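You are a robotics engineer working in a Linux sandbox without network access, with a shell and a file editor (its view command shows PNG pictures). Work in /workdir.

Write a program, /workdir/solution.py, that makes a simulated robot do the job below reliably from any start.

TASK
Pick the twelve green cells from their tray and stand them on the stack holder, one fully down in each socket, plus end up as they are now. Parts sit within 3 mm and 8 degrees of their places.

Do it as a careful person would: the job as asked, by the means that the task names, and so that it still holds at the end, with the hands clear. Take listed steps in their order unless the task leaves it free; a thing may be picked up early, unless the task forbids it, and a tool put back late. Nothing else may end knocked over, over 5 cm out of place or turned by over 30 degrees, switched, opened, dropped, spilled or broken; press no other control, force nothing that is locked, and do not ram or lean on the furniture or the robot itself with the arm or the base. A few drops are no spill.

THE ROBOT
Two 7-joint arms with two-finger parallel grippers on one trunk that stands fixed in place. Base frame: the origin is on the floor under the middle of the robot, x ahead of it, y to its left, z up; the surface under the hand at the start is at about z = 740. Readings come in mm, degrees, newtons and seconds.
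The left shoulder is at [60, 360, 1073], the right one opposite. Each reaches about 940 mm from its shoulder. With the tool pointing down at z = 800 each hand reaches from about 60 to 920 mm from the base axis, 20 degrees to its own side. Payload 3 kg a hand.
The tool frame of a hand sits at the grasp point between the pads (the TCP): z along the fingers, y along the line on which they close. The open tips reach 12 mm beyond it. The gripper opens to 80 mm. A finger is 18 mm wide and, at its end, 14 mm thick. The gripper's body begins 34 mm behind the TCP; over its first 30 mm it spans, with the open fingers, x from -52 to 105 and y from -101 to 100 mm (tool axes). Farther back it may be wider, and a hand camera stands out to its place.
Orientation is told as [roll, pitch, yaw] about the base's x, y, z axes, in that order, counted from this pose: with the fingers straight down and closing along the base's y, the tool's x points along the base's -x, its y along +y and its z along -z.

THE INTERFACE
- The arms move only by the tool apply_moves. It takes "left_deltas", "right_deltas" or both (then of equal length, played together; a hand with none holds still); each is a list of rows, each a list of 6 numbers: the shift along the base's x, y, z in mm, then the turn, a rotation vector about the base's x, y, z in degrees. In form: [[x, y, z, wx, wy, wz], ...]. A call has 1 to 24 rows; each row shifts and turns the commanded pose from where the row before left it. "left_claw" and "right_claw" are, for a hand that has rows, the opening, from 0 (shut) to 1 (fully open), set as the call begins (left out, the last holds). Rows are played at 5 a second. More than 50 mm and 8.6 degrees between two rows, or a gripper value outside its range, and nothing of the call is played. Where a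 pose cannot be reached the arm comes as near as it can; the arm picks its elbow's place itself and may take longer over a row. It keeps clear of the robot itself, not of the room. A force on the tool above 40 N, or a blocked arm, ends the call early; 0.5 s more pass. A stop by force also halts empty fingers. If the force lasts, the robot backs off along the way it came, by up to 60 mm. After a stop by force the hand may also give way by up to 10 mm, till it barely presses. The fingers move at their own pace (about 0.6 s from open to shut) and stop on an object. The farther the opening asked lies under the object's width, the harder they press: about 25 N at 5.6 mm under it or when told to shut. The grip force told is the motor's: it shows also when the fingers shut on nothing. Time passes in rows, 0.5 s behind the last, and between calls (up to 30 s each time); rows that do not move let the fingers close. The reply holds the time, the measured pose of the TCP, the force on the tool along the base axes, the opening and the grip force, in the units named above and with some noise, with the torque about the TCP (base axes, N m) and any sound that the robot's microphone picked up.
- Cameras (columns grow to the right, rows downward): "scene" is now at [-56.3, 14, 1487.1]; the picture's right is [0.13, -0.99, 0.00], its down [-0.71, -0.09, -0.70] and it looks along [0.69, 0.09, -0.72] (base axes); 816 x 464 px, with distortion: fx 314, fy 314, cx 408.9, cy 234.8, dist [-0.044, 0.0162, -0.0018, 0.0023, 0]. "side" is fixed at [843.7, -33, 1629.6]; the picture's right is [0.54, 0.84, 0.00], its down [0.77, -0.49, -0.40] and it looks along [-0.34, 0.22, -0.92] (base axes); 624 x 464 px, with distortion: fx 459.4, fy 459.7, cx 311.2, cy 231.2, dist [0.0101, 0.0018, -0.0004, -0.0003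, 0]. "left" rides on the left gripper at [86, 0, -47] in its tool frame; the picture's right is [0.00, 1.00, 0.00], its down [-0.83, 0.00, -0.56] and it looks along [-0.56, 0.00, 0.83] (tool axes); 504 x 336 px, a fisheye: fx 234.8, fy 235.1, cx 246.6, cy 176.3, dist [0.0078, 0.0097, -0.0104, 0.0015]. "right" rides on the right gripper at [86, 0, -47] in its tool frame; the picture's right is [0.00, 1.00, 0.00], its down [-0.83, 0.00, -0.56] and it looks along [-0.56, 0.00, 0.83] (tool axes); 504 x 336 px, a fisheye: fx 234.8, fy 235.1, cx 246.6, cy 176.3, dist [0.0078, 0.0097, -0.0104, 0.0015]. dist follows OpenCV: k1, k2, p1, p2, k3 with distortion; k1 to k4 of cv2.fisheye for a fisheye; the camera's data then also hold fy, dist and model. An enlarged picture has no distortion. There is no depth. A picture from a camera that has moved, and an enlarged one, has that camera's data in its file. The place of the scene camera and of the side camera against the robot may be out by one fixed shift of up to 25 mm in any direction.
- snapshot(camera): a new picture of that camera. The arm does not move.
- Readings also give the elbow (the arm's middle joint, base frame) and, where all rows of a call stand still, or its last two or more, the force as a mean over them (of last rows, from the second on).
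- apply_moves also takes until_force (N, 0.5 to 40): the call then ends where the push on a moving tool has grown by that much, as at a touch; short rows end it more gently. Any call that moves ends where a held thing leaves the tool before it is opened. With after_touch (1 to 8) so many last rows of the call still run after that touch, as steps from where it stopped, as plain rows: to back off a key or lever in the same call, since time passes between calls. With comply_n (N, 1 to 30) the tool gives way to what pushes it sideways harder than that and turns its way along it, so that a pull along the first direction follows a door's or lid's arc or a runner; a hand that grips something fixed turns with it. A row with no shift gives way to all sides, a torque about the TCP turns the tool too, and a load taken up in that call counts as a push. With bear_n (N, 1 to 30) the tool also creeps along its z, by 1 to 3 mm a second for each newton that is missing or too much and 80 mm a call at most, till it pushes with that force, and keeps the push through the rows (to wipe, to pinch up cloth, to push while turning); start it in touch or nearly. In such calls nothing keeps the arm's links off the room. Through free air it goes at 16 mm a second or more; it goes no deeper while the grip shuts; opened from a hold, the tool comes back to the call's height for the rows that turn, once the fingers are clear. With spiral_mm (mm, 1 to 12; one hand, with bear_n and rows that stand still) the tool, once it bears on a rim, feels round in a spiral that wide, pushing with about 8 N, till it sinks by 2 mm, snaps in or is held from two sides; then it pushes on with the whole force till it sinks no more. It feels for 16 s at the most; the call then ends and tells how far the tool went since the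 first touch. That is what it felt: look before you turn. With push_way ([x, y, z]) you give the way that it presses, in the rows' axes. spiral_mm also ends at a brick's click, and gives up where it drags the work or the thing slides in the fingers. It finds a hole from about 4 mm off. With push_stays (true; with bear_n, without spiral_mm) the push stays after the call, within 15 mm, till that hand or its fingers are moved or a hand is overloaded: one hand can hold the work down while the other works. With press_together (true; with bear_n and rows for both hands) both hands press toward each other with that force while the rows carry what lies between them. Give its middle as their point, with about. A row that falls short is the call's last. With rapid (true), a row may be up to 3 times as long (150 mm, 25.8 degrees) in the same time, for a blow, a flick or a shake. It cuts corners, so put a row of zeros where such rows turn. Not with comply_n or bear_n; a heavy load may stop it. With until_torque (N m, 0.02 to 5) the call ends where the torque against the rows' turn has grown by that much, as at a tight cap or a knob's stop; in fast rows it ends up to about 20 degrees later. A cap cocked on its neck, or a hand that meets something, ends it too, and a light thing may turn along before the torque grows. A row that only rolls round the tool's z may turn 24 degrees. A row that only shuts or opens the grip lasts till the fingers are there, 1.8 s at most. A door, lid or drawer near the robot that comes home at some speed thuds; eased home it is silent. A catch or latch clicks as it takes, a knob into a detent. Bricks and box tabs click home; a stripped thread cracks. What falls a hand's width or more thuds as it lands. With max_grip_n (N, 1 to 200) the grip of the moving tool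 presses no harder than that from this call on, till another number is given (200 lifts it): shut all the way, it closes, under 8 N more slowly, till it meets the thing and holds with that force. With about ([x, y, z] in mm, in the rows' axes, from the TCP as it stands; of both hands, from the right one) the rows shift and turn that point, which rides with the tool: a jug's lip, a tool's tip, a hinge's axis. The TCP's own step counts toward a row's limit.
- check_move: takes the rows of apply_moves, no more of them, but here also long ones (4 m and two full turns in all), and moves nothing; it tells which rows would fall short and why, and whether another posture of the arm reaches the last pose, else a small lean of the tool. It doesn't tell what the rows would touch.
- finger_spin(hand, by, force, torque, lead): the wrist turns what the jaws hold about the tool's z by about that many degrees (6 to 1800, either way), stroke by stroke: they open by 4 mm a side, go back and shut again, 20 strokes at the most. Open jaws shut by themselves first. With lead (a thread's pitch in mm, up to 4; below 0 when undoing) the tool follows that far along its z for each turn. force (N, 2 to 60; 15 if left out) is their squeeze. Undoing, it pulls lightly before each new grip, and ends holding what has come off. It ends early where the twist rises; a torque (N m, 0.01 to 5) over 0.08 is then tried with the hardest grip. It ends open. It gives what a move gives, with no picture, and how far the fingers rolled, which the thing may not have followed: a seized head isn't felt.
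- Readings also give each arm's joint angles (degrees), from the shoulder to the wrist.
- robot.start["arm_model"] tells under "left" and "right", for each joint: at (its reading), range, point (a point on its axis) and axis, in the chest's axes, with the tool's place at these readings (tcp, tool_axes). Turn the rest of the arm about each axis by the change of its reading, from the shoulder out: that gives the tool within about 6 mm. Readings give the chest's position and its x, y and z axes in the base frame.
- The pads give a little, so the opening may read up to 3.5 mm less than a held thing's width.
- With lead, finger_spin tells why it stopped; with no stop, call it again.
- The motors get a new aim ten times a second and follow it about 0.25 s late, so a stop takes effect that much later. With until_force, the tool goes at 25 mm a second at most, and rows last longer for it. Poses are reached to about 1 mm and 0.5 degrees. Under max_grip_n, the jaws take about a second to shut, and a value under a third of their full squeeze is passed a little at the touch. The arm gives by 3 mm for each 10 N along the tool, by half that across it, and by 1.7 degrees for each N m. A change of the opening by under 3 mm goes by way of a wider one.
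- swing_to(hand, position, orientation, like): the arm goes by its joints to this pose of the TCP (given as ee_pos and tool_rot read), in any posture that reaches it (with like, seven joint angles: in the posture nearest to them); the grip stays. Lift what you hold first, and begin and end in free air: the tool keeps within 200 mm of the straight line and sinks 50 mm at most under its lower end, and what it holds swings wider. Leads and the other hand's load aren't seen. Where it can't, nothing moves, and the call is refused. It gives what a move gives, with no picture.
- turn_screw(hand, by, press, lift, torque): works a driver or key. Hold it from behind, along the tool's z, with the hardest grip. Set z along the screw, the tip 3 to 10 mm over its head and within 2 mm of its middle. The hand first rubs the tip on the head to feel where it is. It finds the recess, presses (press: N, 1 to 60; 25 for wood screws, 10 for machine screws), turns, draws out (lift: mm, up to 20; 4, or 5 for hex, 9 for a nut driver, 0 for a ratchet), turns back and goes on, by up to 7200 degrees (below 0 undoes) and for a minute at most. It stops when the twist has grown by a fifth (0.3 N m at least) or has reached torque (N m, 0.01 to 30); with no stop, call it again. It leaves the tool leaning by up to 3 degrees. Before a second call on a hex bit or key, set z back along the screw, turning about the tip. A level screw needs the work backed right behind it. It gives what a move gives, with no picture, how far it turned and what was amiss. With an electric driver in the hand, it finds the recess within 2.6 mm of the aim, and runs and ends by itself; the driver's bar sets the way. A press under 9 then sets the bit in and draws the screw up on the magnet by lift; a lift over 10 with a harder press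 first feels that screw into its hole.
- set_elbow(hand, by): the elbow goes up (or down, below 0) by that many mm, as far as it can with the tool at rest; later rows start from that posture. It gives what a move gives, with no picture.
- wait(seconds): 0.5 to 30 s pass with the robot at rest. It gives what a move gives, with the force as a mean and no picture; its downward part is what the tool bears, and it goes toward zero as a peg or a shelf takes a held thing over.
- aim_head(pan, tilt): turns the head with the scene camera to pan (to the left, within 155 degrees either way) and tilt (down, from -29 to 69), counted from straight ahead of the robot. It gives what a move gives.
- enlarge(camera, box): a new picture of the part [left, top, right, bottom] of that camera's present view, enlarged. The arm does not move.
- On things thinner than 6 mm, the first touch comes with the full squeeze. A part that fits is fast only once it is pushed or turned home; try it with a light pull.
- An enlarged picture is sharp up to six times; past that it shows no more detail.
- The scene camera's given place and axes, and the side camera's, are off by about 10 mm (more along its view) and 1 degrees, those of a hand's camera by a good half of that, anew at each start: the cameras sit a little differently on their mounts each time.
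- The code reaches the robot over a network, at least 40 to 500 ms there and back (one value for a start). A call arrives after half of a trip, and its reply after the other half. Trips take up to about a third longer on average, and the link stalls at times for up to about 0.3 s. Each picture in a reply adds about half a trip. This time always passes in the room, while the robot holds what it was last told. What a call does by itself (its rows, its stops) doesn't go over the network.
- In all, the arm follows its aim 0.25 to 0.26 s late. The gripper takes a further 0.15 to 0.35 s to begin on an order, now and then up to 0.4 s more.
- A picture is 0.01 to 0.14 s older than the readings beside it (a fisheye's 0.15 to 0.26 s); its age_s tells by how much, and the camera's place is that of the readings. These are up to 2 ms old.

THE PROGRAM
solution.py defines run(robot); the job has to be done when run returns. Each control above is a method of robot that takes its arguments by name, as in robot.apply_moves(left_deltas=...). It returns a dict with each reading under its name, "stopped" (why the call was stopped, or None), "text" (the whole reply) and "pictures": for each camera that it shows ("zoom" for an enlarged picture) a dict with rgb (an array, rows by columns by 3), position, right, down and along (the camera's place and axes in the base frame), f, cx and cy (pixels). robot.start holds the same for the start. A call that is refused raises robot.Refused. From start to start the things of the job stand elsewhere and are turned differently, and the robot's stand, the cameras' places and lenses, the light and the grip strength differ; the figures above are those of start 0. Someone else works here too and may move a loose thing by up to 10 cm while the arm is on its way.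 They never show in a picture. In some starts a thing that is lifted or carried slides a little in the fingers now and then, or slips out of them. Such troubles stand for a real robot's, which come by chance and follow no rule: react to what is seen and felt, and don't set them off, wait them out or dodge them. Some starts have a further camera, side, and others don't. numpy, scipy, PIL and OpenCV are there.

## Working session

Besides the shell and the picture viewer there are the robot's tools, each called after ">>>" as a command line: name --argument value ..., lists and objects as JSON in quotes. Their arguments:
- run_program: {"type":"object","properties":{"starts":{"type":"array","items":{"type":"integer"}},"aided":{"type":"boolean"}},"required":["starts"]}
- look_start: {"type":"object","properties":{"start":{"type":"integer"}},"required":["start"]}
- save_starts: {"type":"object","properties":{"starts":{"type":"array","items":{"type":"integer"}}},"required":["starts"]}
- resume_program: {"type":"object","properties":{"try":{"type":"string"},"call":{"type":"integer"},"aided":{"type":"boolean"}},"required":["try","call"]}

Start 0 reads:
time_s: 0.0
left_ee_pos: [510.6, 411.6, 1055.9]
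left_tool_rot: [0.0, 0.0, 0.0]
left_wrist_force: [0.5, 0.6, 0.1]
left_ft_torque: [0.02, -0.01, 0.0]
left_width: 79.7
left_finger_force: 0.0
left_joint angles: [-4.3, -15.1, -2.1, 137.6, -0.7, 57.5, -6.0]
left_elbow: [54.5, 361.0, 1398.8]
right_ee_pos: [406.7, -55.8, 1072.2]
right_tool_rot: [0.0, 0.0, 0.0]
right_wrist_force: [0.0, 0.3, 0.5]
right_ft_torque: [0.05, -0.01, 0.0]
right_width: 79.8
right_finger_force: 0.1
right_joint angles: [31.5, -14.9, 9.3, 134.7, 2.8, 60.1, 39.1]
right_elbow: [49.6, -349.3, 1397.3]
chest position: [0.1, 0.2, 1072.8]
chest axes: [[1.0, 0.0, 0.0], [0.0, 1.0, 0.0], [0.0, 0.0, 1.0]]
head pan, tilt: [7.4, 45.8]
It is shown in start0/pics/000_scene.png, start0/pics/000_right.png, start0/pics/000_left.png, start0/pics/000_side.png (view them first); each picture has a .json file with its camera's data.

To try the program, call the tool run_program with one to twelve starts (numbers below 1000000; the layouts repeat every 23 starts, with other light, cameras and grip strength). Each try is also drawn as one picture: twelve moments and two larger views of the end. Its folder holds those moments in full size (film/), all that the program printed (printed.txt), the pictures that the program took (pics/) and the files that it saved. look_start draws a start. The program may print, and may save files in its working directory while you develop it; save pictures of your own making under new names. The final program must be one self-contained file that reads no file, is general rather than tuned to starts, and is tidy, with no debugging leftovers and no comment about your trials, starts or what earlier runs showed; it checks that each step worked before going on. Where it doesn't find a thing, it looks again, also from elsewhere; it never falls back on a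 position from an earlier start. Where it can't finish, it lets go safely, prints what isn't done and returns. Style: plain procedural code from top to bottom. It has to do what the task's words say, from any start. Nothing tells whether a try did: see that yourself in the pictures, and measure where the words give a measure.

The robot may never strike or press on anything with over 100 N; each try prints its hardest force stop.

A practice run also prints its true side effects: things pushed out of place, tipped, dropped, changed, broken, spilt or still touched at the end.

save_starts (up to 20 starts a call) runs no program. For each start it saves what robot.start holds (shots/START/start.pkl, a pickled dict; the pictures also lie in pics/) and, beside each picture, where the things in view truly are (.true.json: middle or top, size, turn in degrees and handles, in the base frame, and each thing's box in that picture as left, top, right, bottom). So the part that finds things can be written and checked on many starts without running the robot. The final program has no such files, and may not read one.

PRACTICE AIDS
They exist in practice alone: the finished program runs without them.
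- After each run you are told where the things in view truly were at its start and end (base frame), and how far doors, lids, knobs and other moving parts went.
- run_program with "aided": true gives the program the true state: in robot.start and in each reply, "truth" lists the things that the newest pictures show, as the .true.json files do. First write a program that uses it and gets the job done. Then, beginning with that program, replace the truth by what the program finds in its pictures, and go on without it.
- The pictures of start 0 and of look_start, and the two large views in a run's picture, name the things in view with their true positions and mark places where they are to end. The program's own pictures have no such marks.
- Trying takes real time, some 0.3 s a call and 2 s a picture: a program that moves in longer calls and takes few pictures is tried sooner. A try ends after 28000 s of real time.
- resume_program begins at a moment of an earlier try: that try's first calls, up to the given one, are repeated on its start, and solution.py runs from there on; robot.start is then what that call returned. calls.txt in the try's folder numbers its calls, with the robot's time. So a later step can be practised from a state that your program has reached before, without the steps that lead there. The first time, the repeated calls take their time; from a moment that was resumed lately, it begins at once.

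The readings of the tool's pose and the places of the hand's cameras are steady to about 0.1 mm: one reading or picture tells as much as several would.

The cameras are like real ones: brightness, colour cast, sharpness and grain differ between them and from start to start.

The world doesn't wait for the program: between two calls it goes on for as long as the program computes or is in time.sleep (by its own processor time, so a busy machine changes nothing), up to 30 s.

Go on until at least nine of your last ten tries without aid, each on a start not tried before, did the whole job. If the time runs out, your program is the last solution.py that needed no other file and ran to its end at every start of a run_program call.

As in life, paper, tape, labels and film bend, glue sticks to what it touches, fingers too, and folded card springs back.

```bash
cd /workdir; ls -laR . | head -50; cat start0/pics/*.json; nproc; free -g
```

```text
.:
total 16
drwxr-xr-x  4 agent agent 4096 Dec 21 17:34 .
drwxr-xr-x 22 root  root  4096 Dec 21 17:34 ..
drwxr-xr-x  2 agent agent 4096 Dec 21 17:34 pics
drwxr-xr-x  3 agent agent 4096 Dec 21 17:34 start0

./pics:
total 8
drwxr-xr-x 2 agent agent 4096 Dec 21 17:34 .
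drwxr-xr-x 4 agent agent 4096 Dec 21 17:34 ..

./start0:
total 12
drwxr-xr-x 3 agent agent 4096 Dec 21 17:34 .
drwxr-xr-x 4 agent agent 4096 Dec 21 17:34 ..
drwxr-xr-x 2 agent agent 4096 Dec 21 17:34 pics

./start0/pics:
total 1244
drwxr-xr-x 2 agent agent   4096 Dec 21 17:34 .
drwxr-xr-x 3 agent agent   4096 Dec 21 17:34 ..
-rw-r--r-- 1 agent agent    268 Jan  1  1970 000_left.json
-rw-r--r-- 1 agent agent 211143 Jan  1  1970 000_left.png
-rw-r--r-- 1 agent agent    266 Jan  1  1970 000_right.json
-rw-r--r-- 1 agent agent 208657 Jan  1  1970 000_right.png
-rw-r--r-- 1 agent agent    271 Jan  1  1970 000_scene.json
-rw-r--r-- 1 agent agent 451360 Jan  1  1970 000_scene.png
-rw-r--r-- 1 agent agent    273 Jan  1  1970 000_side.json
-rw-r--r-- 1 agent agent 371794 Jan  1  1970 000_side.png
{"position": [424.8, 411.3, 1103.7], "right": [0.0007, 1.0, 0.0002], "down": [0.8265, -0.0007, 0.563], "along": [0.563, -0.0003, -0.8265], "f": 234.8, "cx": 246.6, "cy": 176.3, "fy": 235.1, "dist": [0.0078, 0.0097, -0.0104, 0.0015], "model": "fisheye", "age_s": 0.157}{"position": [319.7, -55.9, 1119.9], "right": [0.0006, 1.0, 0.0004], "down": [0.8267, -0.0007, 0.5628], "along": [0.5628, -0.0, -0.8267], "f": 234.8, "cx": 246.6, "cy": 176.3, "fy": 235.1, "dist": [0.0078, 0.0097, -0.0104, 0.0015], "model": "fisheye", "age_s": 0.23}{"position": [-56.3, 14.0, 1487.1], "right": [0.129, -0.9916, 0.0], "down": [-0.7112, -0.0925, -0.6968], "along": [0.691, 0.0899, -0.7172], "f": 314.0, "cx": 408.9, "cy": 234.8, "fy": 314.0, "dist": [-0.044, 0.0162, -0.0018, 0.0023, 0], "model": "radial", "age_s": 0.095}{"position": [843.7, -33.0, 1629.6], "right": [0.5388, 0.8425, 0.0], "down": [0.7713, -0.4933, -0.4021], "along": [-0.3387, 0.2166, -0.9156], "f": 459.4, "cx": 311.2, "cy": 231.2, "fy": 459.7, "dist":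 [0.0101, 0.0018, -0.0004, -0.0003, 0], "model": "radial", "age_s": 0.09}2
               total        used        free      shared  buff/cache   available
Mem:               3           0           3           0           0           3
Swap:              0           0           0
```

View /workdir/start0/pics/000_scene.png

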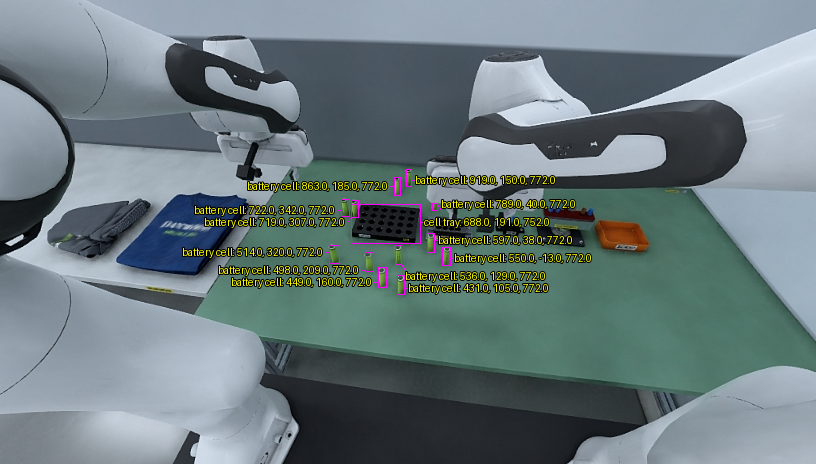

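View /workdir/start0/pics/000_right.png

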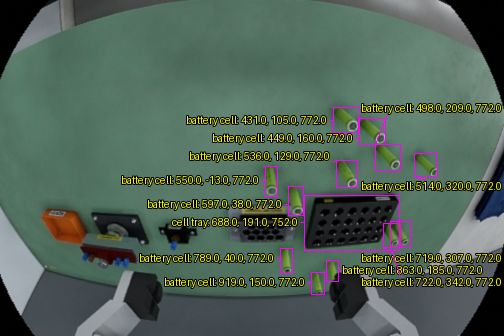

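View /workdir/start0/pics/000_left.png

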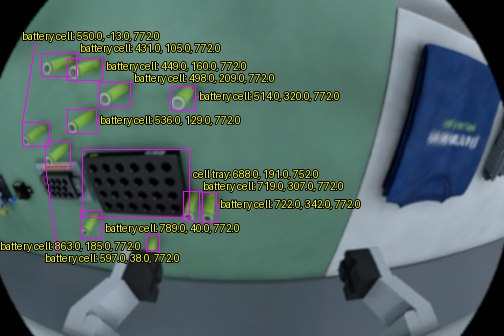

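View /workdir/start0/pics/000_side.png

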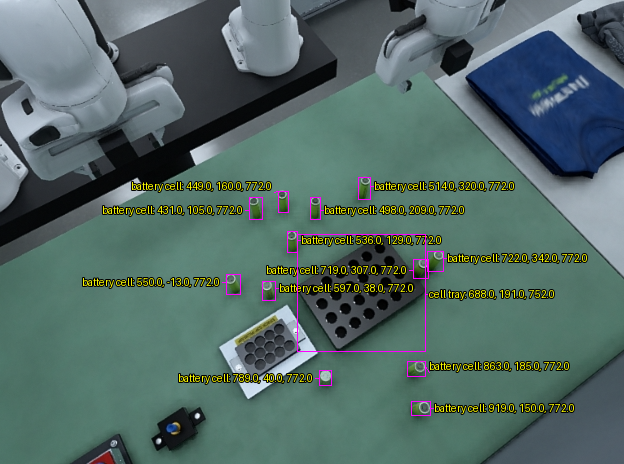

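>>> save_starts --starts '[0,1,2,3,4,5,6,7,8,9,10,11]'

```text
shots/0: start.pkl, pics/000_scene.true.json, pics/000_right.true.json, pics/000_left.true.json, pics/000_side.true.json
shots/1: start.pkl, pics/000_scene.true.json, pics/000_right.true.json, pics/000_left.true.json, pics/000_side.true.json
shots/2: start.pkl, pics/000_scene.true.json, pics/000_right.true.json, pics/000_left.true.json, pics/000_side.true.json
shots/3: start.pkl, pics/000_scene.true.json, pics/000_right.true.json, pics/000_left.true.json, pics/000_side.true.json
shots/4: start.pkl, pics/000_scene.true.json, pics/000_right.true.json, pics/000_left.true.json, pics/000_side.true.json
shots/5: start.pkl, pics/000_scene.true.json, pics/000_right.true.json, pics/000_left.true.json, pics/000_side.true.json
shots/6: start.pkl, pics/000_scene.true.json, pics/000_right.true.json, pics/000_left.true.json, pics/000_side.true.json
shots/7: start.pkl, pics/000_scene.true.json, pics/000_right.true.json, pics/000_left.true.json, pics/000_side.true.json
shots/8: start.pkl, pics/000_scene.true.json, pics/000_right.true.json, pics/000_left.true.json, pics/000_side.true.json
shots/9: start.pkl, pics/000_scene.true.json, pics/000_right.true.json, pics/000_left.true.json, pics/000_side.true.json
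shots/10: start.pkl, pics/000_scene.true.json, pics/000_right.true.json, pics/000_left.true.json, pics/000_side.true.json
shots/11: start.pkl, pics/000_scene.true.json, pics/000_right.true.json, pics/000_left.true.json, pics/000_side.true.json
```

>>> save_starts --starts '[12,13,14,15,16,17,18,19,20,21,22,23,24]'

```text
shots/12: start.pkl, pics/000_scene.true.json, pics/000_right.true.json, pics/000_left.true.json, pics/000_side.true.json
shots/13: start.pkl, pics/000_scene.true.json, pics/000_right.true.json, pics/000_left.true.json, pics/000_side.true.json
shots/14: start.pkl, pics/000_scene.true.json, pics/000_right.true.json, pics/000_left.true.json, pics/000_side.true.json
shots/15: start.pkl, pics/000_scene.true.json, pics/000_right.true.json, pics/000_left.true.json, pics/000_side.true.json
shots/16: start.pkl, pics/000_scene.true.json, pics/000_right.true.json, pics/000_left.true.json, pics/000_side.true.json
shots/17: start.pkl, pics/000_scene.true.json, pics/000_right.true.json, pics/000_left.true.json, pics/000_side.true.json
shots/18: start.pkl, pics/000_scene.true.json, pics/000_right.true.json, pics/000_left.true.json, pics/000_side.true.json
shots/19: start.pkl, pics/000_scene.true.json, pics/000_right.true.json, pics/000_left.true.json, pics/000_side.true.json
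shots/20: start.pkl, pics/000_scene.true.json, pics/000_right.true.json, pics/000_left.true.json, pics/000_side.true.json
shots/21: start.pkl, pics/000_scene.true.json, pics/000_right.true.json, pics/000_left.true.json, pics/000_side.true.json
shots/22: start.pkl, pics/000_scene.true.json, pics/000_right.true.json, pics/000_left.true.json, pics/000_side.true.json
shots/23: start.pkl, pics/000_scene.true.json, pics/000_right.true.json, pics/000_left.true.json, pics/000_side.true.json
shots/24: start.pkl, pics/000_scene.true.json, pics/000_right.true.json, pics/000_left.true.json, pics/000_side.true.json
```

```bash
cd /workdir; ls -R shots/0; cat shots/0/pics/000_scene.true.json; python3 -c "
import pickle
s=pickle.load(open('shots/0/start.pkl','rb'))
for k,v in s.items():
    if k=='pictures':
        for c,p in v.items(): print(c,{a:(b if a!='rgb' else b.shape) for a,b in p.items()})
    else: print(k,repr(v))
"; python3 -V; pip list 2>/dev/null
```

```text
shots/0:
pics
start.pkl

shots/0/pics:
000_left.json
000_left.png
000_left.true.json
000_right.json
000_right.png
000_right.true.json
000_scene.json
000_scene.png
000_scene.true.json
000_side.json
000_side.png
000_side.true.json
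{"time_s": 0.0, "things": [{"name": "battery cell", "centre": [514.0, 320.0, 772.0], "size": [18.0, 18.0, 65.0], "yaw": -100.0, "tilt": 0, "foot_top_z": [740.0, 805.0], "box": [329, 245, 339, 263]}, {"name": "battery cell", "centre": [863.0, 185.0, 772.0], "size": [18.0, 18.0, 65.0], "yaw": -160.0, "tilt": 0, "foot_top_z": [740.0, 805.0], "box": [394, 177, 400, 195]}, {"name": "battery cell", "centre": [719.0, 307.0, 772.0], "size": [18.0, 18.0, 65.0], "yaw": -44.0, "tilt": 0, "foot_top_z": [740.0, 805.0], "box": [351, 200, 358, 217]}, {"name": "battery cell", "centre": [722.0, 342.0, 772.0], "size": [18.0, 18.0, 65.0], "yaw": 77.0, "tilt": 0, "foot_top_z": [740.0, 805.0], "box": [341, 199, 349, 216]}, {"name": "battery cell", "centre": [536.0, 129.0, 772.0], "size": [18.0, 18.0, 65.0], "yaw": 111.0, "tilt": 0, "foot_top_z": [740.0, 805.0], "box": [395, 245, 401, 264]}, {"name": "battery cell", "centre": [449.0, 160.0, 772.0], "size": [18.0, 18.0, 65.0], "yaw": -19.0, "tilt": 0, "foot_top_z": [740.0, 805.0], "box": [378, 267, 386, 287]}, {"name": "battery cell", "centre": [789.0, 40.0, 772.0], "size": [18.0, 18.0, 65.0], "yaw": -140.0, "tilt": 0, "foot_top_z": [740.0, 805.0], "box": [432, 203, 437, 210]}, {"name": "battery cell", "centre": [431.0, 105.0, 772.0], "size": [18.0, 18.0, 65.0], "yaw": -47.0, "tilt": 0, "foot_top_z": [740.0, 805.0], "box": [397, 275, 404, 294]}, {"name": "battery cell", "centre": [550.0, -13.0, 772.0], "size": [18.0, 18.0, 65.0], "yaw": 119.0, "tilt": 0, "foot_top_z": [740.0, 805.0], "box": [442, 247, 450, 265]}, {"name": "battery cell", "centre": [919.0, 150.0, 772.0], "size": [18.0, 18.0, 65.0], "yaw": 111.0, "tilt": 0, "foot_top_z": [740.0, 805.0], "box": [406, 169, 411, 186]}, {"name": "battery cell", "centre": [498.0, 209.0, 772.0], "size":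 [18.0, 18.0, 65.0], "yaw": -67.0, "tilt": 0, "foot_top_z": [740.0, 805.0], "box": [365, 252, 373, 271]}, {"name": "battery cell", "centre": [597.0, 38.0, 772.0], "size": [18.0, 18.0, 65.0], "yaw": -97.0, "tilt": 0, "foot_top_z": [740.0, 805.0], "box": [427, 233, 434, 252]}, {"name": "cell tray", "centre": [688.0, 191.0, 752.0], "size": [208.0, 144.0, 24.0], "yaw": -90.0, "tilt": 0, "foot_top_z": [740.0, 764.0], "box": [351, 204, 420, 243]}]}stopped None
text 'time_s: 0.0\nleft_ee_pos: [510.6, 411.6, 1055.9]\nleft_tool_rot: [0.0, 0.0, 0.0]\nleft_wrist_force: [0.5, 0.6, 0.1]\nleft_ft_torque: [0.02, -0.01, 0.0]\nleft_width: 79.7\nleft_finger_force: 0.0\nleft_joint angles: [-4.3, -15.1, -2.1, 137.6, -0.7, 57.5, -6.0]\nleft_elbow: [54.5, 361.0, 1398.8]\nright_ee_pos: [406.7, -55.8, 1072.2]\nright_tool_rot: [0.0, 0.0, 0.0]\nright_wrist_force: [0.0, 0.3, 0.5]\nright_ft_torque: [0.05, -0.01, 0.0]\nright_width: 79.8\nright_finger_force: 0.1\nright_joint angles: [31.5, -14.9, 9.3, 134.7, 2.8, 60.1, 39.1]\nright_elbow: [49.6, -349.3, 1397.3]\nchest position: [0.1, 0.2, 1072.8]\nchest axes: [[1.0, 0.0, 0.0], [0.0, 1.0, 0.0], [0.0, 0.0, 1.0]]\nhead pan, tilt: [7.4, 45.8]'
time_s 0.0
left_ee_pos [510.6, 411.6, 1055.9]
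left_tool_rot [0.0, 0.0, 0.0]
left_wrist_force [0.5, 0.6, 0.1]
left_ft_torque [0.02, -0.01, 0.0]
left_width 79.7
left_finger_force 0.0
left_joint angles [-4.3, -15.1, -2.1, 137.6, -0.7, 57.5, -6.0]
left_elbow [54.5, 361.0, 1398.8]
right_ee_pos [406.7, -55.8, 1072.2]
right_tool_rot [0.0, 0.0, 0.0]
right_wrist_force [0.0, 0.3, 0.5]
right_ft_torque [0.05, -0.01, 0.0]
right_width 79.8
right_finger_force 0.1
right_joint angles [31.5, -14.9, 9.3, 134.7, 2.8, 60.1, 39.1]
right_elbow [49.6, -349.3, 1397.3]
chest position [0.1, 0.2, 1072.8]
chest axes [[1.0, 0.0, 0.0], [0.0, 1.0, 0.0], [0.0, 0.0, 1.0]]
head pan, tilt [7.4, 45.8]
scene {'position': array([ -56.3,   14. , 1487.1]), 'right': array([ 0.129 , -0.9916,  0.    ]), 'down': array([-0.7112, -0.0925, -0.6968]), 'along': array([ 0.691 ,  0.0899, -0.7172]), 'f': 314.0, 'cx': 408.9, 'cy': 234.8, 'fy': 314.0, 'dist': array([-0.044 ,  0.0162, -0.0018,  0.0023,  0.    ]), 'model': 'radial', 'age_s': 0.095, 'rgb': (464, 816, 3)}
right {'position': array([ 319.7,  -55.9, 1119.9]), 'right': array([6.e-04, 1.e+00, 4.e-04]), 'down': array([ 8.267e-01, -7.000e-04,  5.628e-01]), 'along': array([ 0.5628, -0.    , -0.8267]), 'f': 234.8, 'cx': 246.6, 'cy': 176.3, 'fy': 235.1, 'dist': array([ 0.0078,  0.0097, -0.0104,  0.0015]), 'model': 'fisheye', 'age_s': 0.23, 'rgb': (336, 504, 3)}
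left {'position': array([ 424.8,  411.3, 1103.7]), 'right': array([7.e-04, 1.e+00, 2.e-04]), 'down': array([ 8.265e-01, -7.000e-04,  5.630e-01]), 'along': array([ 5.630e-01, -3.000e-04, -8.265e-01]), 'f': 234.8, 'cx': 246.6, 'cy': 176.3, 'fy': 235.1, 'dist': array([ 0.0078,  0.0097, -0.0104,  0.0015]), 'model': 'fisheye', 'age_s': 0.157, 'rgb': (336, 504, 3)}
side {'position': array([ 843.7,  -33. , 1629.6]), 'right': array([0.5388, 0.8425, 0.    ]), 'down': array([ 0.7713, -0.4933, -0.4021]), 'along': array([-0.3387,  0.2166, -0.9156]), 'f': 459.4, 'cx': 311.2, 'cy': 231.2, 'fy': 459.7, 'dist': array([ 0.0101,  0.0018, -0.0004, -0.0003,  0.    ]), 'model': 'radial', 'age_s': 0.09, 'rgb': (464, 624, 3)}
arm_model {'left': {'at': [-4.3, -15.14, -2.15, 137.63, -0.66, 57.5, -6.02], 'range': [[-164.0, 164.0], [-99.0, 99.0], [-164.0, 164.0], [6.0, 174.0], [-164.0, 164.0], [-33.0, 179.0], [-209.0, 119.0]], 'point': [[60.0, 360.0, 0.0], [60.0, 360.0, 0.0], [-22.3, 353.8, 305.0], [56.8, 362.9, 326.6], [422.9, 402.4, 189.9], [422.9, 402.4, 189.9], [510.4, 411.6, 82.9]], 'axis': [[0.0, 0.0, -1.0], [-0.075, 0.9972, 0.0], [0.2605, 0.0196, -0.9653], [-0.111, 0.9938, -0.0098], [-0.8388, -0.0884, 0.5372], [-0.1048, 0.9945, 0.0], [-0.0001, 0.0, 1.0]], 'slides': [False, False, False, False, False, False, False], 'tcp': [510.4, 411.6, -17.1], 'tool_axes': [[-1.0, 0.0, -0.0001], [0.0, 1.0, 0.0], [0.0001, 0.0, -1.0]]}, 'right': {'at': [31.47, -14.94, 9.3, 134.7, 2.76, 60.08, 39.08], 'range': [[-164.0, 164.0], [-99.0, 99.0], [-164.0, 164.0], [6.0, 174.0], [-164.0, 164.0], [-33.0, 179.0], [-209.0, 119.0]], 'point': [[60.0, -360.0, 0.0], [60.0, -360.0, 0.0], [-9.5, -402.5, 305.3], [50.7, -350.1, 326.3], [338.4, -111.3, 206.2], [338.4, -111.3, 206.2], [406.7, -55.8, 99.2]], 'axis': [[0.0, 0.0,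 1.0], [-0.522, 0.8529, 0.0], [-0.2198, -0.1346, 0.9662], [-0.6483, 0.7602, -0.0416], [0.6728, 0.5464, -0.4988], [-0.6304, 0.7763, 0.0001], [-0.0001, 0.0, -1.0]], 'slides': [False, False, False, False, False, False, False], 'tcp': [406.7, -55.8, -0.8], 'tool_axes': [[-1.0, 0.0, 0.0001], [0.0, 1.0, 0.0], [-0.0001, 0.0, -1.0]]}}
Python 3.13.15
```

```bash
cd /workdir; cat > summ.py <<'E'
import pickle,json,glob,numpy as np
for s in range(25):
    st=pickle.load(open(f'shots/{s}/start.pkl','rb'))
    th={}
    for f in glob.glob(f'shots/{s}/pics/*.true.json'):
        for t in json.load(open(f))['things']:
            th[(t['name'],tuple(t['centre']))]=t
    cells=[k[1] for k in th if k[0]=='battery cell']
    print(s,list(st['pictures']),'L',st['left_ee_pos'],st['left_tool_rot'],'R',st['right_ee_pos'],st['right_tool_rot'],st['head pan, tilt'],st['chest position'])
    print('   ',[(t['name'],t['centre'],t['yaw'],t['foot_top_z']) for k,t in th.items() if k[0]!='battery cell'])
    print('   ',len(cells),[tuple(int(v) for v in c) for c in cells])
E
python3 summ.py
python3 -c "
from PIL import Image
for g in range(3):
    im=Image.new('RGB',(624*3,464*3))
    for i in range(9):
        s=g*9+i
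        if s>24: break
        im.paste(Image.open(f'shots/{s}/pics/000_side.png'),((i%3)*624,(i//3)*464))
    im.save(f'pics/side{g}.png')
"
```

```text
0 ['scene', 'right', 'left', 'side'] L [510.6, 411.6, 1055.9] [0.0, 0.0, 0.0] R [406.7, -55.8, 1072.2] [0.0, 0.0, 0.0] [7.4, 45.8] [0.1, 0.2, 1072.8]
    [('cell tray', [688.0, 191.0, 752.0], -90.0, [740.0, 764.0])]
    12 [(514, 320, 772), (863, 185, 772), (719, 307, 772), (722, 342, 772), (536, 129, 772), (449, 160, 772), (789, 40, 772), (431, 105, 772), (550, -13, 772), (919, 150, 772), (498, 209, 772), (597, 38, 772)]
1 ['scene', 'right', 'left', 'side'] L [483.3, 42.7, 1043.1] [0.0, 0.0, 0.0] R [455.9, -355.4, 995.8] [0.0, 0.0, 0.1] [-11.6, 45.0] [0.1, -0.1, 1073.1]
    [('cell tray', [738.0, -59.0, 752.0], -90.0, [740.0, 764.0]), ('suction cup', [768.0, -469.0, 770.0], -90.0, [744.0, 796.0]), ('suction cup', [768.0, -570.0, 830.0], -90.0, [804.0, 856.0]), ('suction cup', [768.0, -591.0, 830.0], -90.0, [804.0, 856.0])]
    12 [(734, 125, 772), (517, -113, 772), (725, -173, 772), (855, -238, 772), (684, 89, 772), (581, -321, 772), (592, -221, 772), (500, -157, 772), (880, -70, 772), (536, -172, 772), (633, -13, 772), (839, -99, 772)]
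2 ['scene', 'right', 'left', 'side'] L [521.5, 162.5, 1036.1] [0.0, 0.0, 0.0] R [413.6, -319.2, 1087.2] [0.0, 0.0, 0.0] [1.5, 47.0] [-0.0, -0.0, 1073.2]
    [('cell tray', [688.0, 41.0, 752.0], -90.0, [740.0, 764.0]), ('suction cup', [718.0, -470.0, 830.0], -90.0, [804.0, 856.0]), ('suction cup', [718.0, -491.0, 830.0], -90.0, [804.0, 856.0]), ('suction cup', [718.0, -369.0, 770.0], -90.0, [744.0, 796.0])]
    12 [(460, -42, 772), (506, -19, 772), (500, 155, 772), (809, -159, 772), (525, 27, 772), (792, 172, 772), (497, -102, 772), (673, 121, 776), (800, 97, 772), (540, -114, 772), (798, -81, 772), (486, 84, 772)]
3 ['scene', 'right', 'left', 'side'] L [480.3, 68.3, 1008.3] [0.0, 0.0, 0.1] R [530.7, -311.9, 1038.1] [0.0, 0.0, 0.0] [4.7, 47.5] [-0.1, 0.1, 1073.0]
    [('cell tray', [688.0, -9.0, 752.0], -90.0, [740.0, 764.0]), ('suction cup', [718.0, -419.0, 770.0], -90.0, [744.0, 796.0]), ('suction cup', [718.0, -520.0, 830.0], -90.0, [804.0, 856.0]), ('suction cup', [718.0, -541.0, 830.0], -90.0, [804.0, 856.0])]
    12 [(454, -28, 772), (507, -29, 772), (759, 178, 772), (892, -68, 772), (562, 171, 772), (495, 59, 772), (598, -227, 772), (810, 88, 772), (531, -185, 772), (590, -184, 772), (480, -122, 772), (637, -134, 772)]
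4 ['scene', 'right', 'left', 'side'] L [557.9, 229.9, 1006.5] [0.0, 0.0, 0.0] R [513.9, -182.7, 1094.0] [0.0, 0.0, 0.0] [2.9, 45.4] [-0.1, 0.0, 1073.1]
    [('cell tray', [688.0, 91.0, 752.0], -90.0, [740.0, 764.0]), ('suction cup', [718.0, -319.0, 770.0], -90.0, [744.0, 796.0]), ('suction cup', [718.0, -420.0, 830.0], -90.0, [804.0, 856.0]), ('suction cup', [718.0, -441.0, 830.0], -90.0, [804.0, 856.0])]
    12 [(469, -13, 772), (548, -84, 772), (901, 128, 772), (876, -56, 772), (514, 86, 772), (597, -41, 772), (474, 142, 772), (805, -143, 772), (567, 51, 772), (593, 177, 772), (468, 104, 772), (746, 238, 772)]
5 ['scene', 'right', 'left', 'side'] L [477.0, 260.5, 1073.4] [0.0, 0.0, 0.0] R [619.2, -153.0, 1049.6] [0.0, 0.0, 0.0] [-0.4, 48.5] [0.1, -0.1, 1073.0]
    [('suction cup', [718.0, -319.0, 770.0], -90.0, [744.0, 796.0]), ('suction cup', [718.0, -420.0, 830.0], -90.0, [804.0, 856.0]), ('suction cup', [718.0, -441.0, 830.0], -90.0, [804.0, 856.0]), ('cell tray', [688.0, 91.0, 752.0], -90.0, [740.0, 764.0])]
    12 [(467, 45, 772), (580, -32, 772), (445, 91, 772), (552, 119, 772), (872, 61, 772), (797, -2, 772), (573, 231, 772), (625, -31, 772), (587, -70, 772), (767, 278, 772), (549, 190, 772), (823, -95, 772)]
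6 ['scene', 'right', 'left', 'side'] L [546.6, 229.8, 1081.6] [0.0, 0.0, 0.0] R [617.6, -219.6, 1010.9] [0.0, 0.0, 0.0] [0.5, 46.3] [-0.3, 0.2, 1073.0]
    [('suction cup', [718.0, -419.0, 770.0], -90.0, [744.0, 796.0]), ('cell tray', [688.0, -9.0, 752.0], -90.0, [740.0, 764.0]), ('suction cup', [718.0, -520.0, 830.0], -90.0, [804.0, 856.0]), ('suction cup', [718.0, -541.0, 830.0], -90.0, [804.0, 856.0])]
    12 [(861, -3, 772), (726, 123, 772), (467, 9, 772), (561, 50, 772), (572, -232, 772), (500, -203, 772), (810, 3, 772), (803, -88, 772), (546, -127, 772), (667, 133, 772), (817, -179, 772), (555, 128, 772)]
7 ['scene', 'right', 'left', 'side'] L [478.1, 225.8, 1017.8] [0.0, 0.0, 0.0] R [637.3, -250.5, 1076.8] [0.0, 0.0, 0.0] [-8.0, 47.4] [0.1, 0.0, 1073.0]
    [('suction cup', [718.0, -419.0, 770.0], -90.0, [744.0, 796.0]), ('suction cup', [718.0, -520.0, 830.0], -90.0, [804.0, 856.0]), ('suction cup', [718.0, -541.0, 830.0], -90.0, [804.0, 856.0]), ('cell tray', [692.0, 8.0, 752.0], -91.0, [740.0, 764.0])]
    12 [(457, 74, 772), (904, 47, 772), (555, -60, 772), (724, 156, 772), (516, 20, 772), (542, 180, 772), (862, -211, 772), (549, -275, 772), (805, -144, 772), (774, 30, 772), (756, -148, 772), (542, -171, 772)]
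8 ['scene', 'right', 'left', 'side'] L [463.7, 230.3, 1037.7] [0.0, 0.0, 0.0] R [494.5, -190.5, 1031.7] [0.0, 0.0, 0.0] [3.1, 46.3] [-0.0, -0.1, 1073.1]
    [('suction cup', [718.0, -370.0, 830.0], -90.0, [804.0, 856.0]), ('suction cup', [718.0, -269.0, 770.0], -90.0, [744.0, 796.0]), ('suction cup', [718.0, -391.0, 830.0], -90.0, [804.0, 856.0]), ('cell tray', [688.0, 141.0, 752.0], -90.0, [740.0, 764.0])]
    12 [(531, -70, 772), (812, 56, 772), (541, 205, 772), (531, 72, 772), (549, -22, 772), (774, 274, 772), (763, 323, 772), (825, 139, 772), (915, 103, 772), (497, 8, 772), (496, 134, 772), (704, 125, 776)]
9 ['scene', 'right', 'left', 'side'] L [526.7, 134.3, 988.3] [0.0, 0.0, 0.0] R [474.5, -220.9, 1064.8] [0.0, 0.0, 0.0] [3.7, 47.6] [0.0, 0.0, 1073.1]
    [('cell tray', [688.0, -9.0, 752.0], -90.0, [740.0, 764.0]), ('suction cup', [718.0, -419.0, 770.0], -90.0, [744.0, 796.0])]
    12 [(516, -208, 772), (809, 69, 772), (696, -132, 772), (776, -169, 772), (851, -3, 772), (691, 156, 772), (638, 173, 772), (479, -114, 772), (525, 109, 772), (499, 52, 772), (519, -168, 772), (775, 143, 772)]
10 ['scene', 'right', 'left', 'side'] L [520.5, 235.2, 1061.6] [0.0, 0.0, 0.0] R [598.5, -263.2, 1053.3] [0.0, 0.0, 0.1] [2.3, 45.5] [0.0, 0.0, 1073.1]
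    [('suction cup', [718.0, -420.0, 830.0], -90.0, [804.0, 856.0]), ('suction cup', [718.0, -441.0, 830.0], -90.0, [804.0, 856.0]), ('suction cup', [718.0, -319.0, 770.0], -90.0, [744.0, 796.0]), ('retaining plate', [718.0, -479.0, 838.0], -90.0, [828.0, 848.0])]
    12 [(889, 180, 772), (843, 277, 772), (808, -131, 772), (472, 115, 772), (532, 124, 772), (463, -74, 772), (548, -136, 772), (522, -51, 772), (849, 43, 772), (533, 209, 772), (488, 20, 772), (531, 30, 772)]
11 ['scene', 'right', 'left', 'side'] L [543.4, 100.5, 1050.7] [0.0, 0.0, 0.0] R [527.5, -440.6, 1085.6] [0.0, 0.0, 0.0] [-0.6, 47.9] [0.0, -0.1, 1073.1]
    [('suction cup', [718.0, -570.0, 830.0], -90.0, [804.0, 856.0]), ('suction cup', [718.0, -591.0, 830.0], -90.0, [804.0, 856.0]), ('retaining plate', [718.0, -629.0, 838.0], -90.0, [828.0, 848.0]), ('cell tray', [688.0, -59.0, 752.0], -90.0, [740.0, 764.0])]
    12 [(912, -240, 772), (743, 97, 772), (789, 29, 772), (845, -137, 772), (491, -43, 772), (489, -217, 772), (549, -170, 772), (686, 106, 772), (518, -93, 772), (645, -184, 772), (837, -182, 772), (565, -248, 772)]
12 ['scene', 'right', 'left', 'side'] L [569.2, 362.0, 1082.6] [0.0, 0.0, 0.0] R [508.8, -191.4, 992.5] [0.0, 0.0, 0.0] [0.8, 47.1] [-0.1, 0.0, 1073.0]
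    [('suction cup', [718.0, -319.0, 770.0], -90.0, [744.0, 796.0]), ('suction cup', [718.0, -420.0, 830.0], -90.0, [804.0, 856.0]), ('suction cup', [718.0, -441.0, 830.0], -90.0, [804.0, 856.0]), ('retaining plate', [718.0, -479.0, 838.0], -90.0, [828.0, 848.0])]
    12 [(489, 110, 772), (818, 93, 772), (674, 280, 772), (509, 6, 772), (810, -68, 772), (537, -97, 772), (569, 116, 772), (532, -38, 772), (558, 185, 772), (468, 152, 772), (815, 234, 772), (739, 255, 772)]
13 ['scene', 'right', 'left', 'side'] L [539.3, 132.3, 1042.7] [0.0, 0.0, 0.0] R [408.2, -321.5, 999.3] [0.0, 0.0, 0.0] [-1.2, 44.4] [0.1, -0.0, 1072.9]
    [('cell tray', [738.0, -9.0, 752.0], -90.0, [740.0, 764.0]), ('suction cup', [768.0, -419.0, 770.0], -90.0, [744.0, 796.0]), ('suction cup', [768.0, -520.0, 830.0], -90.0, [804.0, 856.0])]
    12 [(894, -201, 772), (595, -122, 772), (556, 30, 772), (614, -200, 772), (678, 182, 772), (892, -40, 772), (827, -154, 772), (636, -160, 772), (667, 130, 772), (645, 12, 772), (610, 141, 772), (541, 100, 772)]
14 ['scene', 'right', 'left', 'side'] L [512.4, 273.5, 1002.1] [0.0, 0.0, 0.0] R [563.6, -111.4, 1082.7] [0.0, 0.0, 0.0] [28.3, 42.5] [-0.1, 0.2, 1072.9]
    [('cell tray', [688.0, 91.0, 752.0], -90.0, [740.0, 764.0]), ('suction cup', [718.0, -319.0, 770.0], -90.0, [744.0, 796.0]), ('suction cup', [718.0, -420.0, 830.0], -90.0, [804.0, 856.0]), ('suction cup', [718.0, -441.0, 830.0], -90.0, [804.0, 856.0])]
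    12 [(457, 56, 772), (518, -150, 772), (597, -135, 772), (573, 284, 772), (517, -64, 772), (886, -27, 772), (539, 120, 772), (724, 233, 772), (770, 37, 772), (480, -21, 772), (566, 49, 772), (514, 71, 772)]
15 ['scene', 'right', 'left', 'side'] L [510.9, 126.8, 1008.3] [0.0, 0.0, 0.0] R [486.7, -402.2, 1063.2] [0.0, 0.0, 0.0] [-8.9, 46.7] [-0.1, 0.0, 1073.0]
    [('cell tray', [688.0, -59.0, 752.0], -90.0, [740.0, 764.0]), ('suction cup', [718.0, -570.0, 830.0], -90.0, [804.0, 856.0]), ('suction cup', [718.0, -591.0, 830.0], -90.0, [804.0, 856.0]), ('suction cup', [718.0, -469.0, 770.0], -90.0, [744.0, 796.0])]
    12 [(539, 31, 772), (505, -26, 772), (830, 0, 772), (816, -173, 772), (515, -101, 772), (582, -217, 772), (501, -192, 772), (603, 93, 772), (875, -187, 772), (704, -75, 776), (665, 113, 772), (580, -152, 772)]
16 ['scene', 'right', 'left', 'side'] L [501.1, 233.2, 1004.3] [0.0, 0.0, 0.0] R [631.6, -232.8, 1082.9] [0.0, 0.0, 0.0] [-5.2, 45.4] [-0.2, 0.0, 1073.2]
    [('suction cup', [718.0, -419.0, 770.0], -90.0, [744.0, 796.0]), ('suction cup', [718.0, -520.0, 830.0], -90.0, [804.0, 856.0]), ('cell tray', [688.0, -9.0, 752.0], -90.0, [740.0, 764.0]), ('suction cup', [718.0, -541.0, 830.0], -90.0, [804.0, 856.0])]
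    12 [(827, -133, 772), (847, -23, 772), (496, -148, 772), (555, 124, 772), (593, -152, 749), (788, 141, 772), (738, 177, 772), (649, 129, 772), (578, 4, 772), (604, 156, 772), (556, -113, 772), (571, 64, 772)]
17 ['scene', 'right', 'left', 'side'] L [590.0, 354.6, 1019.3] [0.0, 0.0, 0.0] R [541.2, -187.0, 1034.2] [0.0, 0.0, 0.1] [6.5, 46.6] [-0.1, 0.1, 1073.0]
    [('suction cup', [718.0, -370.0, 830.0], -90.0, [804.0, 856.0]), ('suction cup', [718.0, -269.0, 770.0], -90.0, [744.0, 796.0]), ('suction cup', [718.0, -391.0, 830.0], -90.0, [804.0, 856.0]), ('cell tray', [688.0, 141.0, 752.0], -90.0, [740.0, 764.0])]
    12 [(684, 297, 772), (606, 197, 772), (506, 28, 772), (798, 147, 772), (470, 146, 772), (841, 103, 772), (798, -58, 772), (608, 316, 772), (852, 309, 772), (567, -3, 772), (563, 300, 772), (544, 86, 772)]
18 ['scene', 'right', 'left', 'side'] L [590.4, 359.8, 1067.4] [0.0, 0.0, 0.0] R [527.7, -163.0, 1009.6] [0.0, 0.0, 0.0] [4.6, 45.5] [-0.1, -0.0, 1073.1]
    [('suction cup', [718.0, -269.0, 770.0], -90.0, [744.0, 796.0]), ('suction cup', [718.0, -370.0, 830.0], -90.0, [804.0, 856.0]), ('suction cup', [718.0, -391.0, 830.0], -90.0, [804.0, 856.0]), ('retaining plate', [718.0, -429.0, 838.0], -90.0, [828.0, 848.0])]
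    12 [(793, -102, 772), (558, -12, 772), (696, 295, 772), (847, 219, 772), (467, 219, 772), (811, 158, 772), (553, 237, 772), (882, 146, 772), (500, 152, 772), (562, 92, 772), (830, 104, 772), (689, 25, 772)]
19 ['scene', 'right', 'left', 'side'] L [479.3, 76.1, 1039.9] [0.0, 0.0, 0.0] R [462.9, -405.6, 1016.5] [0.0, 0.0, 0.0] [-11.2, 46.2] [0.1, -0.0, 1073.0]
    [('suction cup', [718.0, -570.0, 830.0], -90.0, [804.0, 856.0]), ('suction cup', [718.0, -469.0, 770.0], -90.0, [744.0, 796.0]), ('suction cup', [718.0, -591.0, 830.0], -90.0, [804.0, 856.0]), ('cell tray', [688.0, -59.0, 752.0], -90.0, [740.0, 764.0])]
    12 [(527, -111, 772), (509, -252, 772), (829, -24, 772), (522, -153, 772), (814, -223, 772), (455, -187, 772), (512, -20, 772), (776, -138, 772), (632, 97, 772), (562, -319, 772), (700, 122, 772), (569, -185, 772)]
20 ['scene', 'right', 'left', 'side'] L [489.6, 188.2, 1094.7] [0.0, 0.0, 0.0] R [586.7, -331.6, 989.6] [0.0, 0.0, 0.1] [-6.2, 46.8] [-0.2, -0.0, 1073.1]
    [('suction cup', [718.0, -419.0, 770.0], -90.0, [744.0, 796.0]), ('suction cup', [718.0, -520.0, 830.0], -90.0, [804.0, 856.0]), ('suction cup', [718.0, -541.0, 830.0], -90.0, [804.0, 856.0]), ('retaining plate', [718.0, -579.0, 838.0], -90.0, [828.0, 848.0])]
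    12 [(885, -128, 772), (453, -20, 772), (565, 78, 772), (771, 151, 772), (542, -166, 772), (553, -205, 772), (543, 131, 772), (597, 140, 772), (736, 72, 776), (606, -184, 772), (808, -84, 772), (781, -130, 772)]
21 ['scene', 'right', 'left', 'side'] L [618.0, 171.2, 1079.1] [0.0, 0.0, 0.0] R [451.3, -290.3, 1088.2] [0.0, 0.0, 0.0] [16.1, 56.8] [0.0, 0.1, 1073.1]
    [('cell tray', [688.0, -9.0, 752.0], -90.0, [740.0, 764.0]), ('suction cup', [718.0, -419.0, 770.0], -90.0, [744.0, 796.0]), ('suction cup', [718.0, -520.0, 830.0], -90.0, [804.0, 856.0]), ('suction cup', [718.0, -541.0, 830.0], -90.0, [804.0, 856.0])]
    12 [(708, 208, 772), (552, 89, 772), (556, -61, 772), (797, -187, 772), (860, -19, 772), (531, -223, 772), (887, -126, 772), (685, 158, 772), (501, -65, 772), (583, -19, 772), (872, 60, 772), (625, 134, 772)]
22 ['scene', 'right', 'left', 'side'] L [548.6, 226.4, 1044.4] [0.0, 0.0, 0.0] R [517.8, -319.5, 1094.1] [0.0, 0.0, 0.0] [-4.3, 45.4] [-0.1, 0.2, 1072.9]
    [('suction cup', [718.0, -520.0, 830.0], -90.0, [804.0, 856.0]), ('suction cup', [718.0, -419.0, 770.0], -90.0, [744.0, 796.0]), ('suction cup', [718.0, -541.0, 830.0], -90.0, [804.0, 856.0]), ('cell tray', [688.0, -9.0, 752.0], -90.0, [740.0, 764.0])]
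    12 [(654, 107, 772), (502, 23, 772), (456, -217, 772), (742, -125, 772), (785, 176, 772), (581, 139, 772), (874, -16, 772), (559, -37, 772), (576, -217, 772), (869, 21, 772), (549, -112, 772), (504, -37, 772)]
23 ['scene', 'right', 'left', 'side'] L [436.7, 382.0, 998.7] [0.0, 0.0, 0.0] R [663.4, -182.5, 1056.4] [0.0, 0.0, 0.0] [6.1, 46.1] [0.1, 0.1, 1073.1]
    [('suction cup', [718.0, -320.0, 830.0], -90.0, [804.0, 856.0]), ('suction cup', [718.0, -341.0, 830.0], -90.0, [804.0, 856.0]), ('suction cup', [718.0, -219.0, 770.0], -90.0, [744.0, 796.0]), ('retaining plate', [718.0, -379.0, 838.0], -90.0, [828.0, 848.0])]
    12 [(514, 320, 772), (863, 185, 772), (719, 307, 772), (722, 342, 772), (536, 129, 772), (449, 160, 772), (789, 40, 772), (431, 105, 772), (550, -13, 772), (919, 150, 772), (498, 209, 772), (597, 38, 772)]
24 ['scene', 'right', 'left', 'side'] L [510.6, 61.6, 999.5] [0.0, 0.0, 0.0] R [444.9, -355.8, 1058.3] [0.0, 0.0, 0.0] [-9.3, 45.0] [0.0, 0.1, 1072.9]
    [('cell tray', [738.0, -59.0, 752.0], -90.0, [740.0, 764.0]), ('suction cup', [768.0, -469.0, 770.0], -90.0, [744.0, 796.0])]
    12 [(734, 125, 772), (517, -113, 772), (725, -173, 772), (855, -238, 772), (684, 89, 772), (581, -321, 772), (592, -221, 772), (500, -157, 772), (880, -70, 772), (536, -172, 772), (633, -13, 772), (839, -99, 772)]
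```

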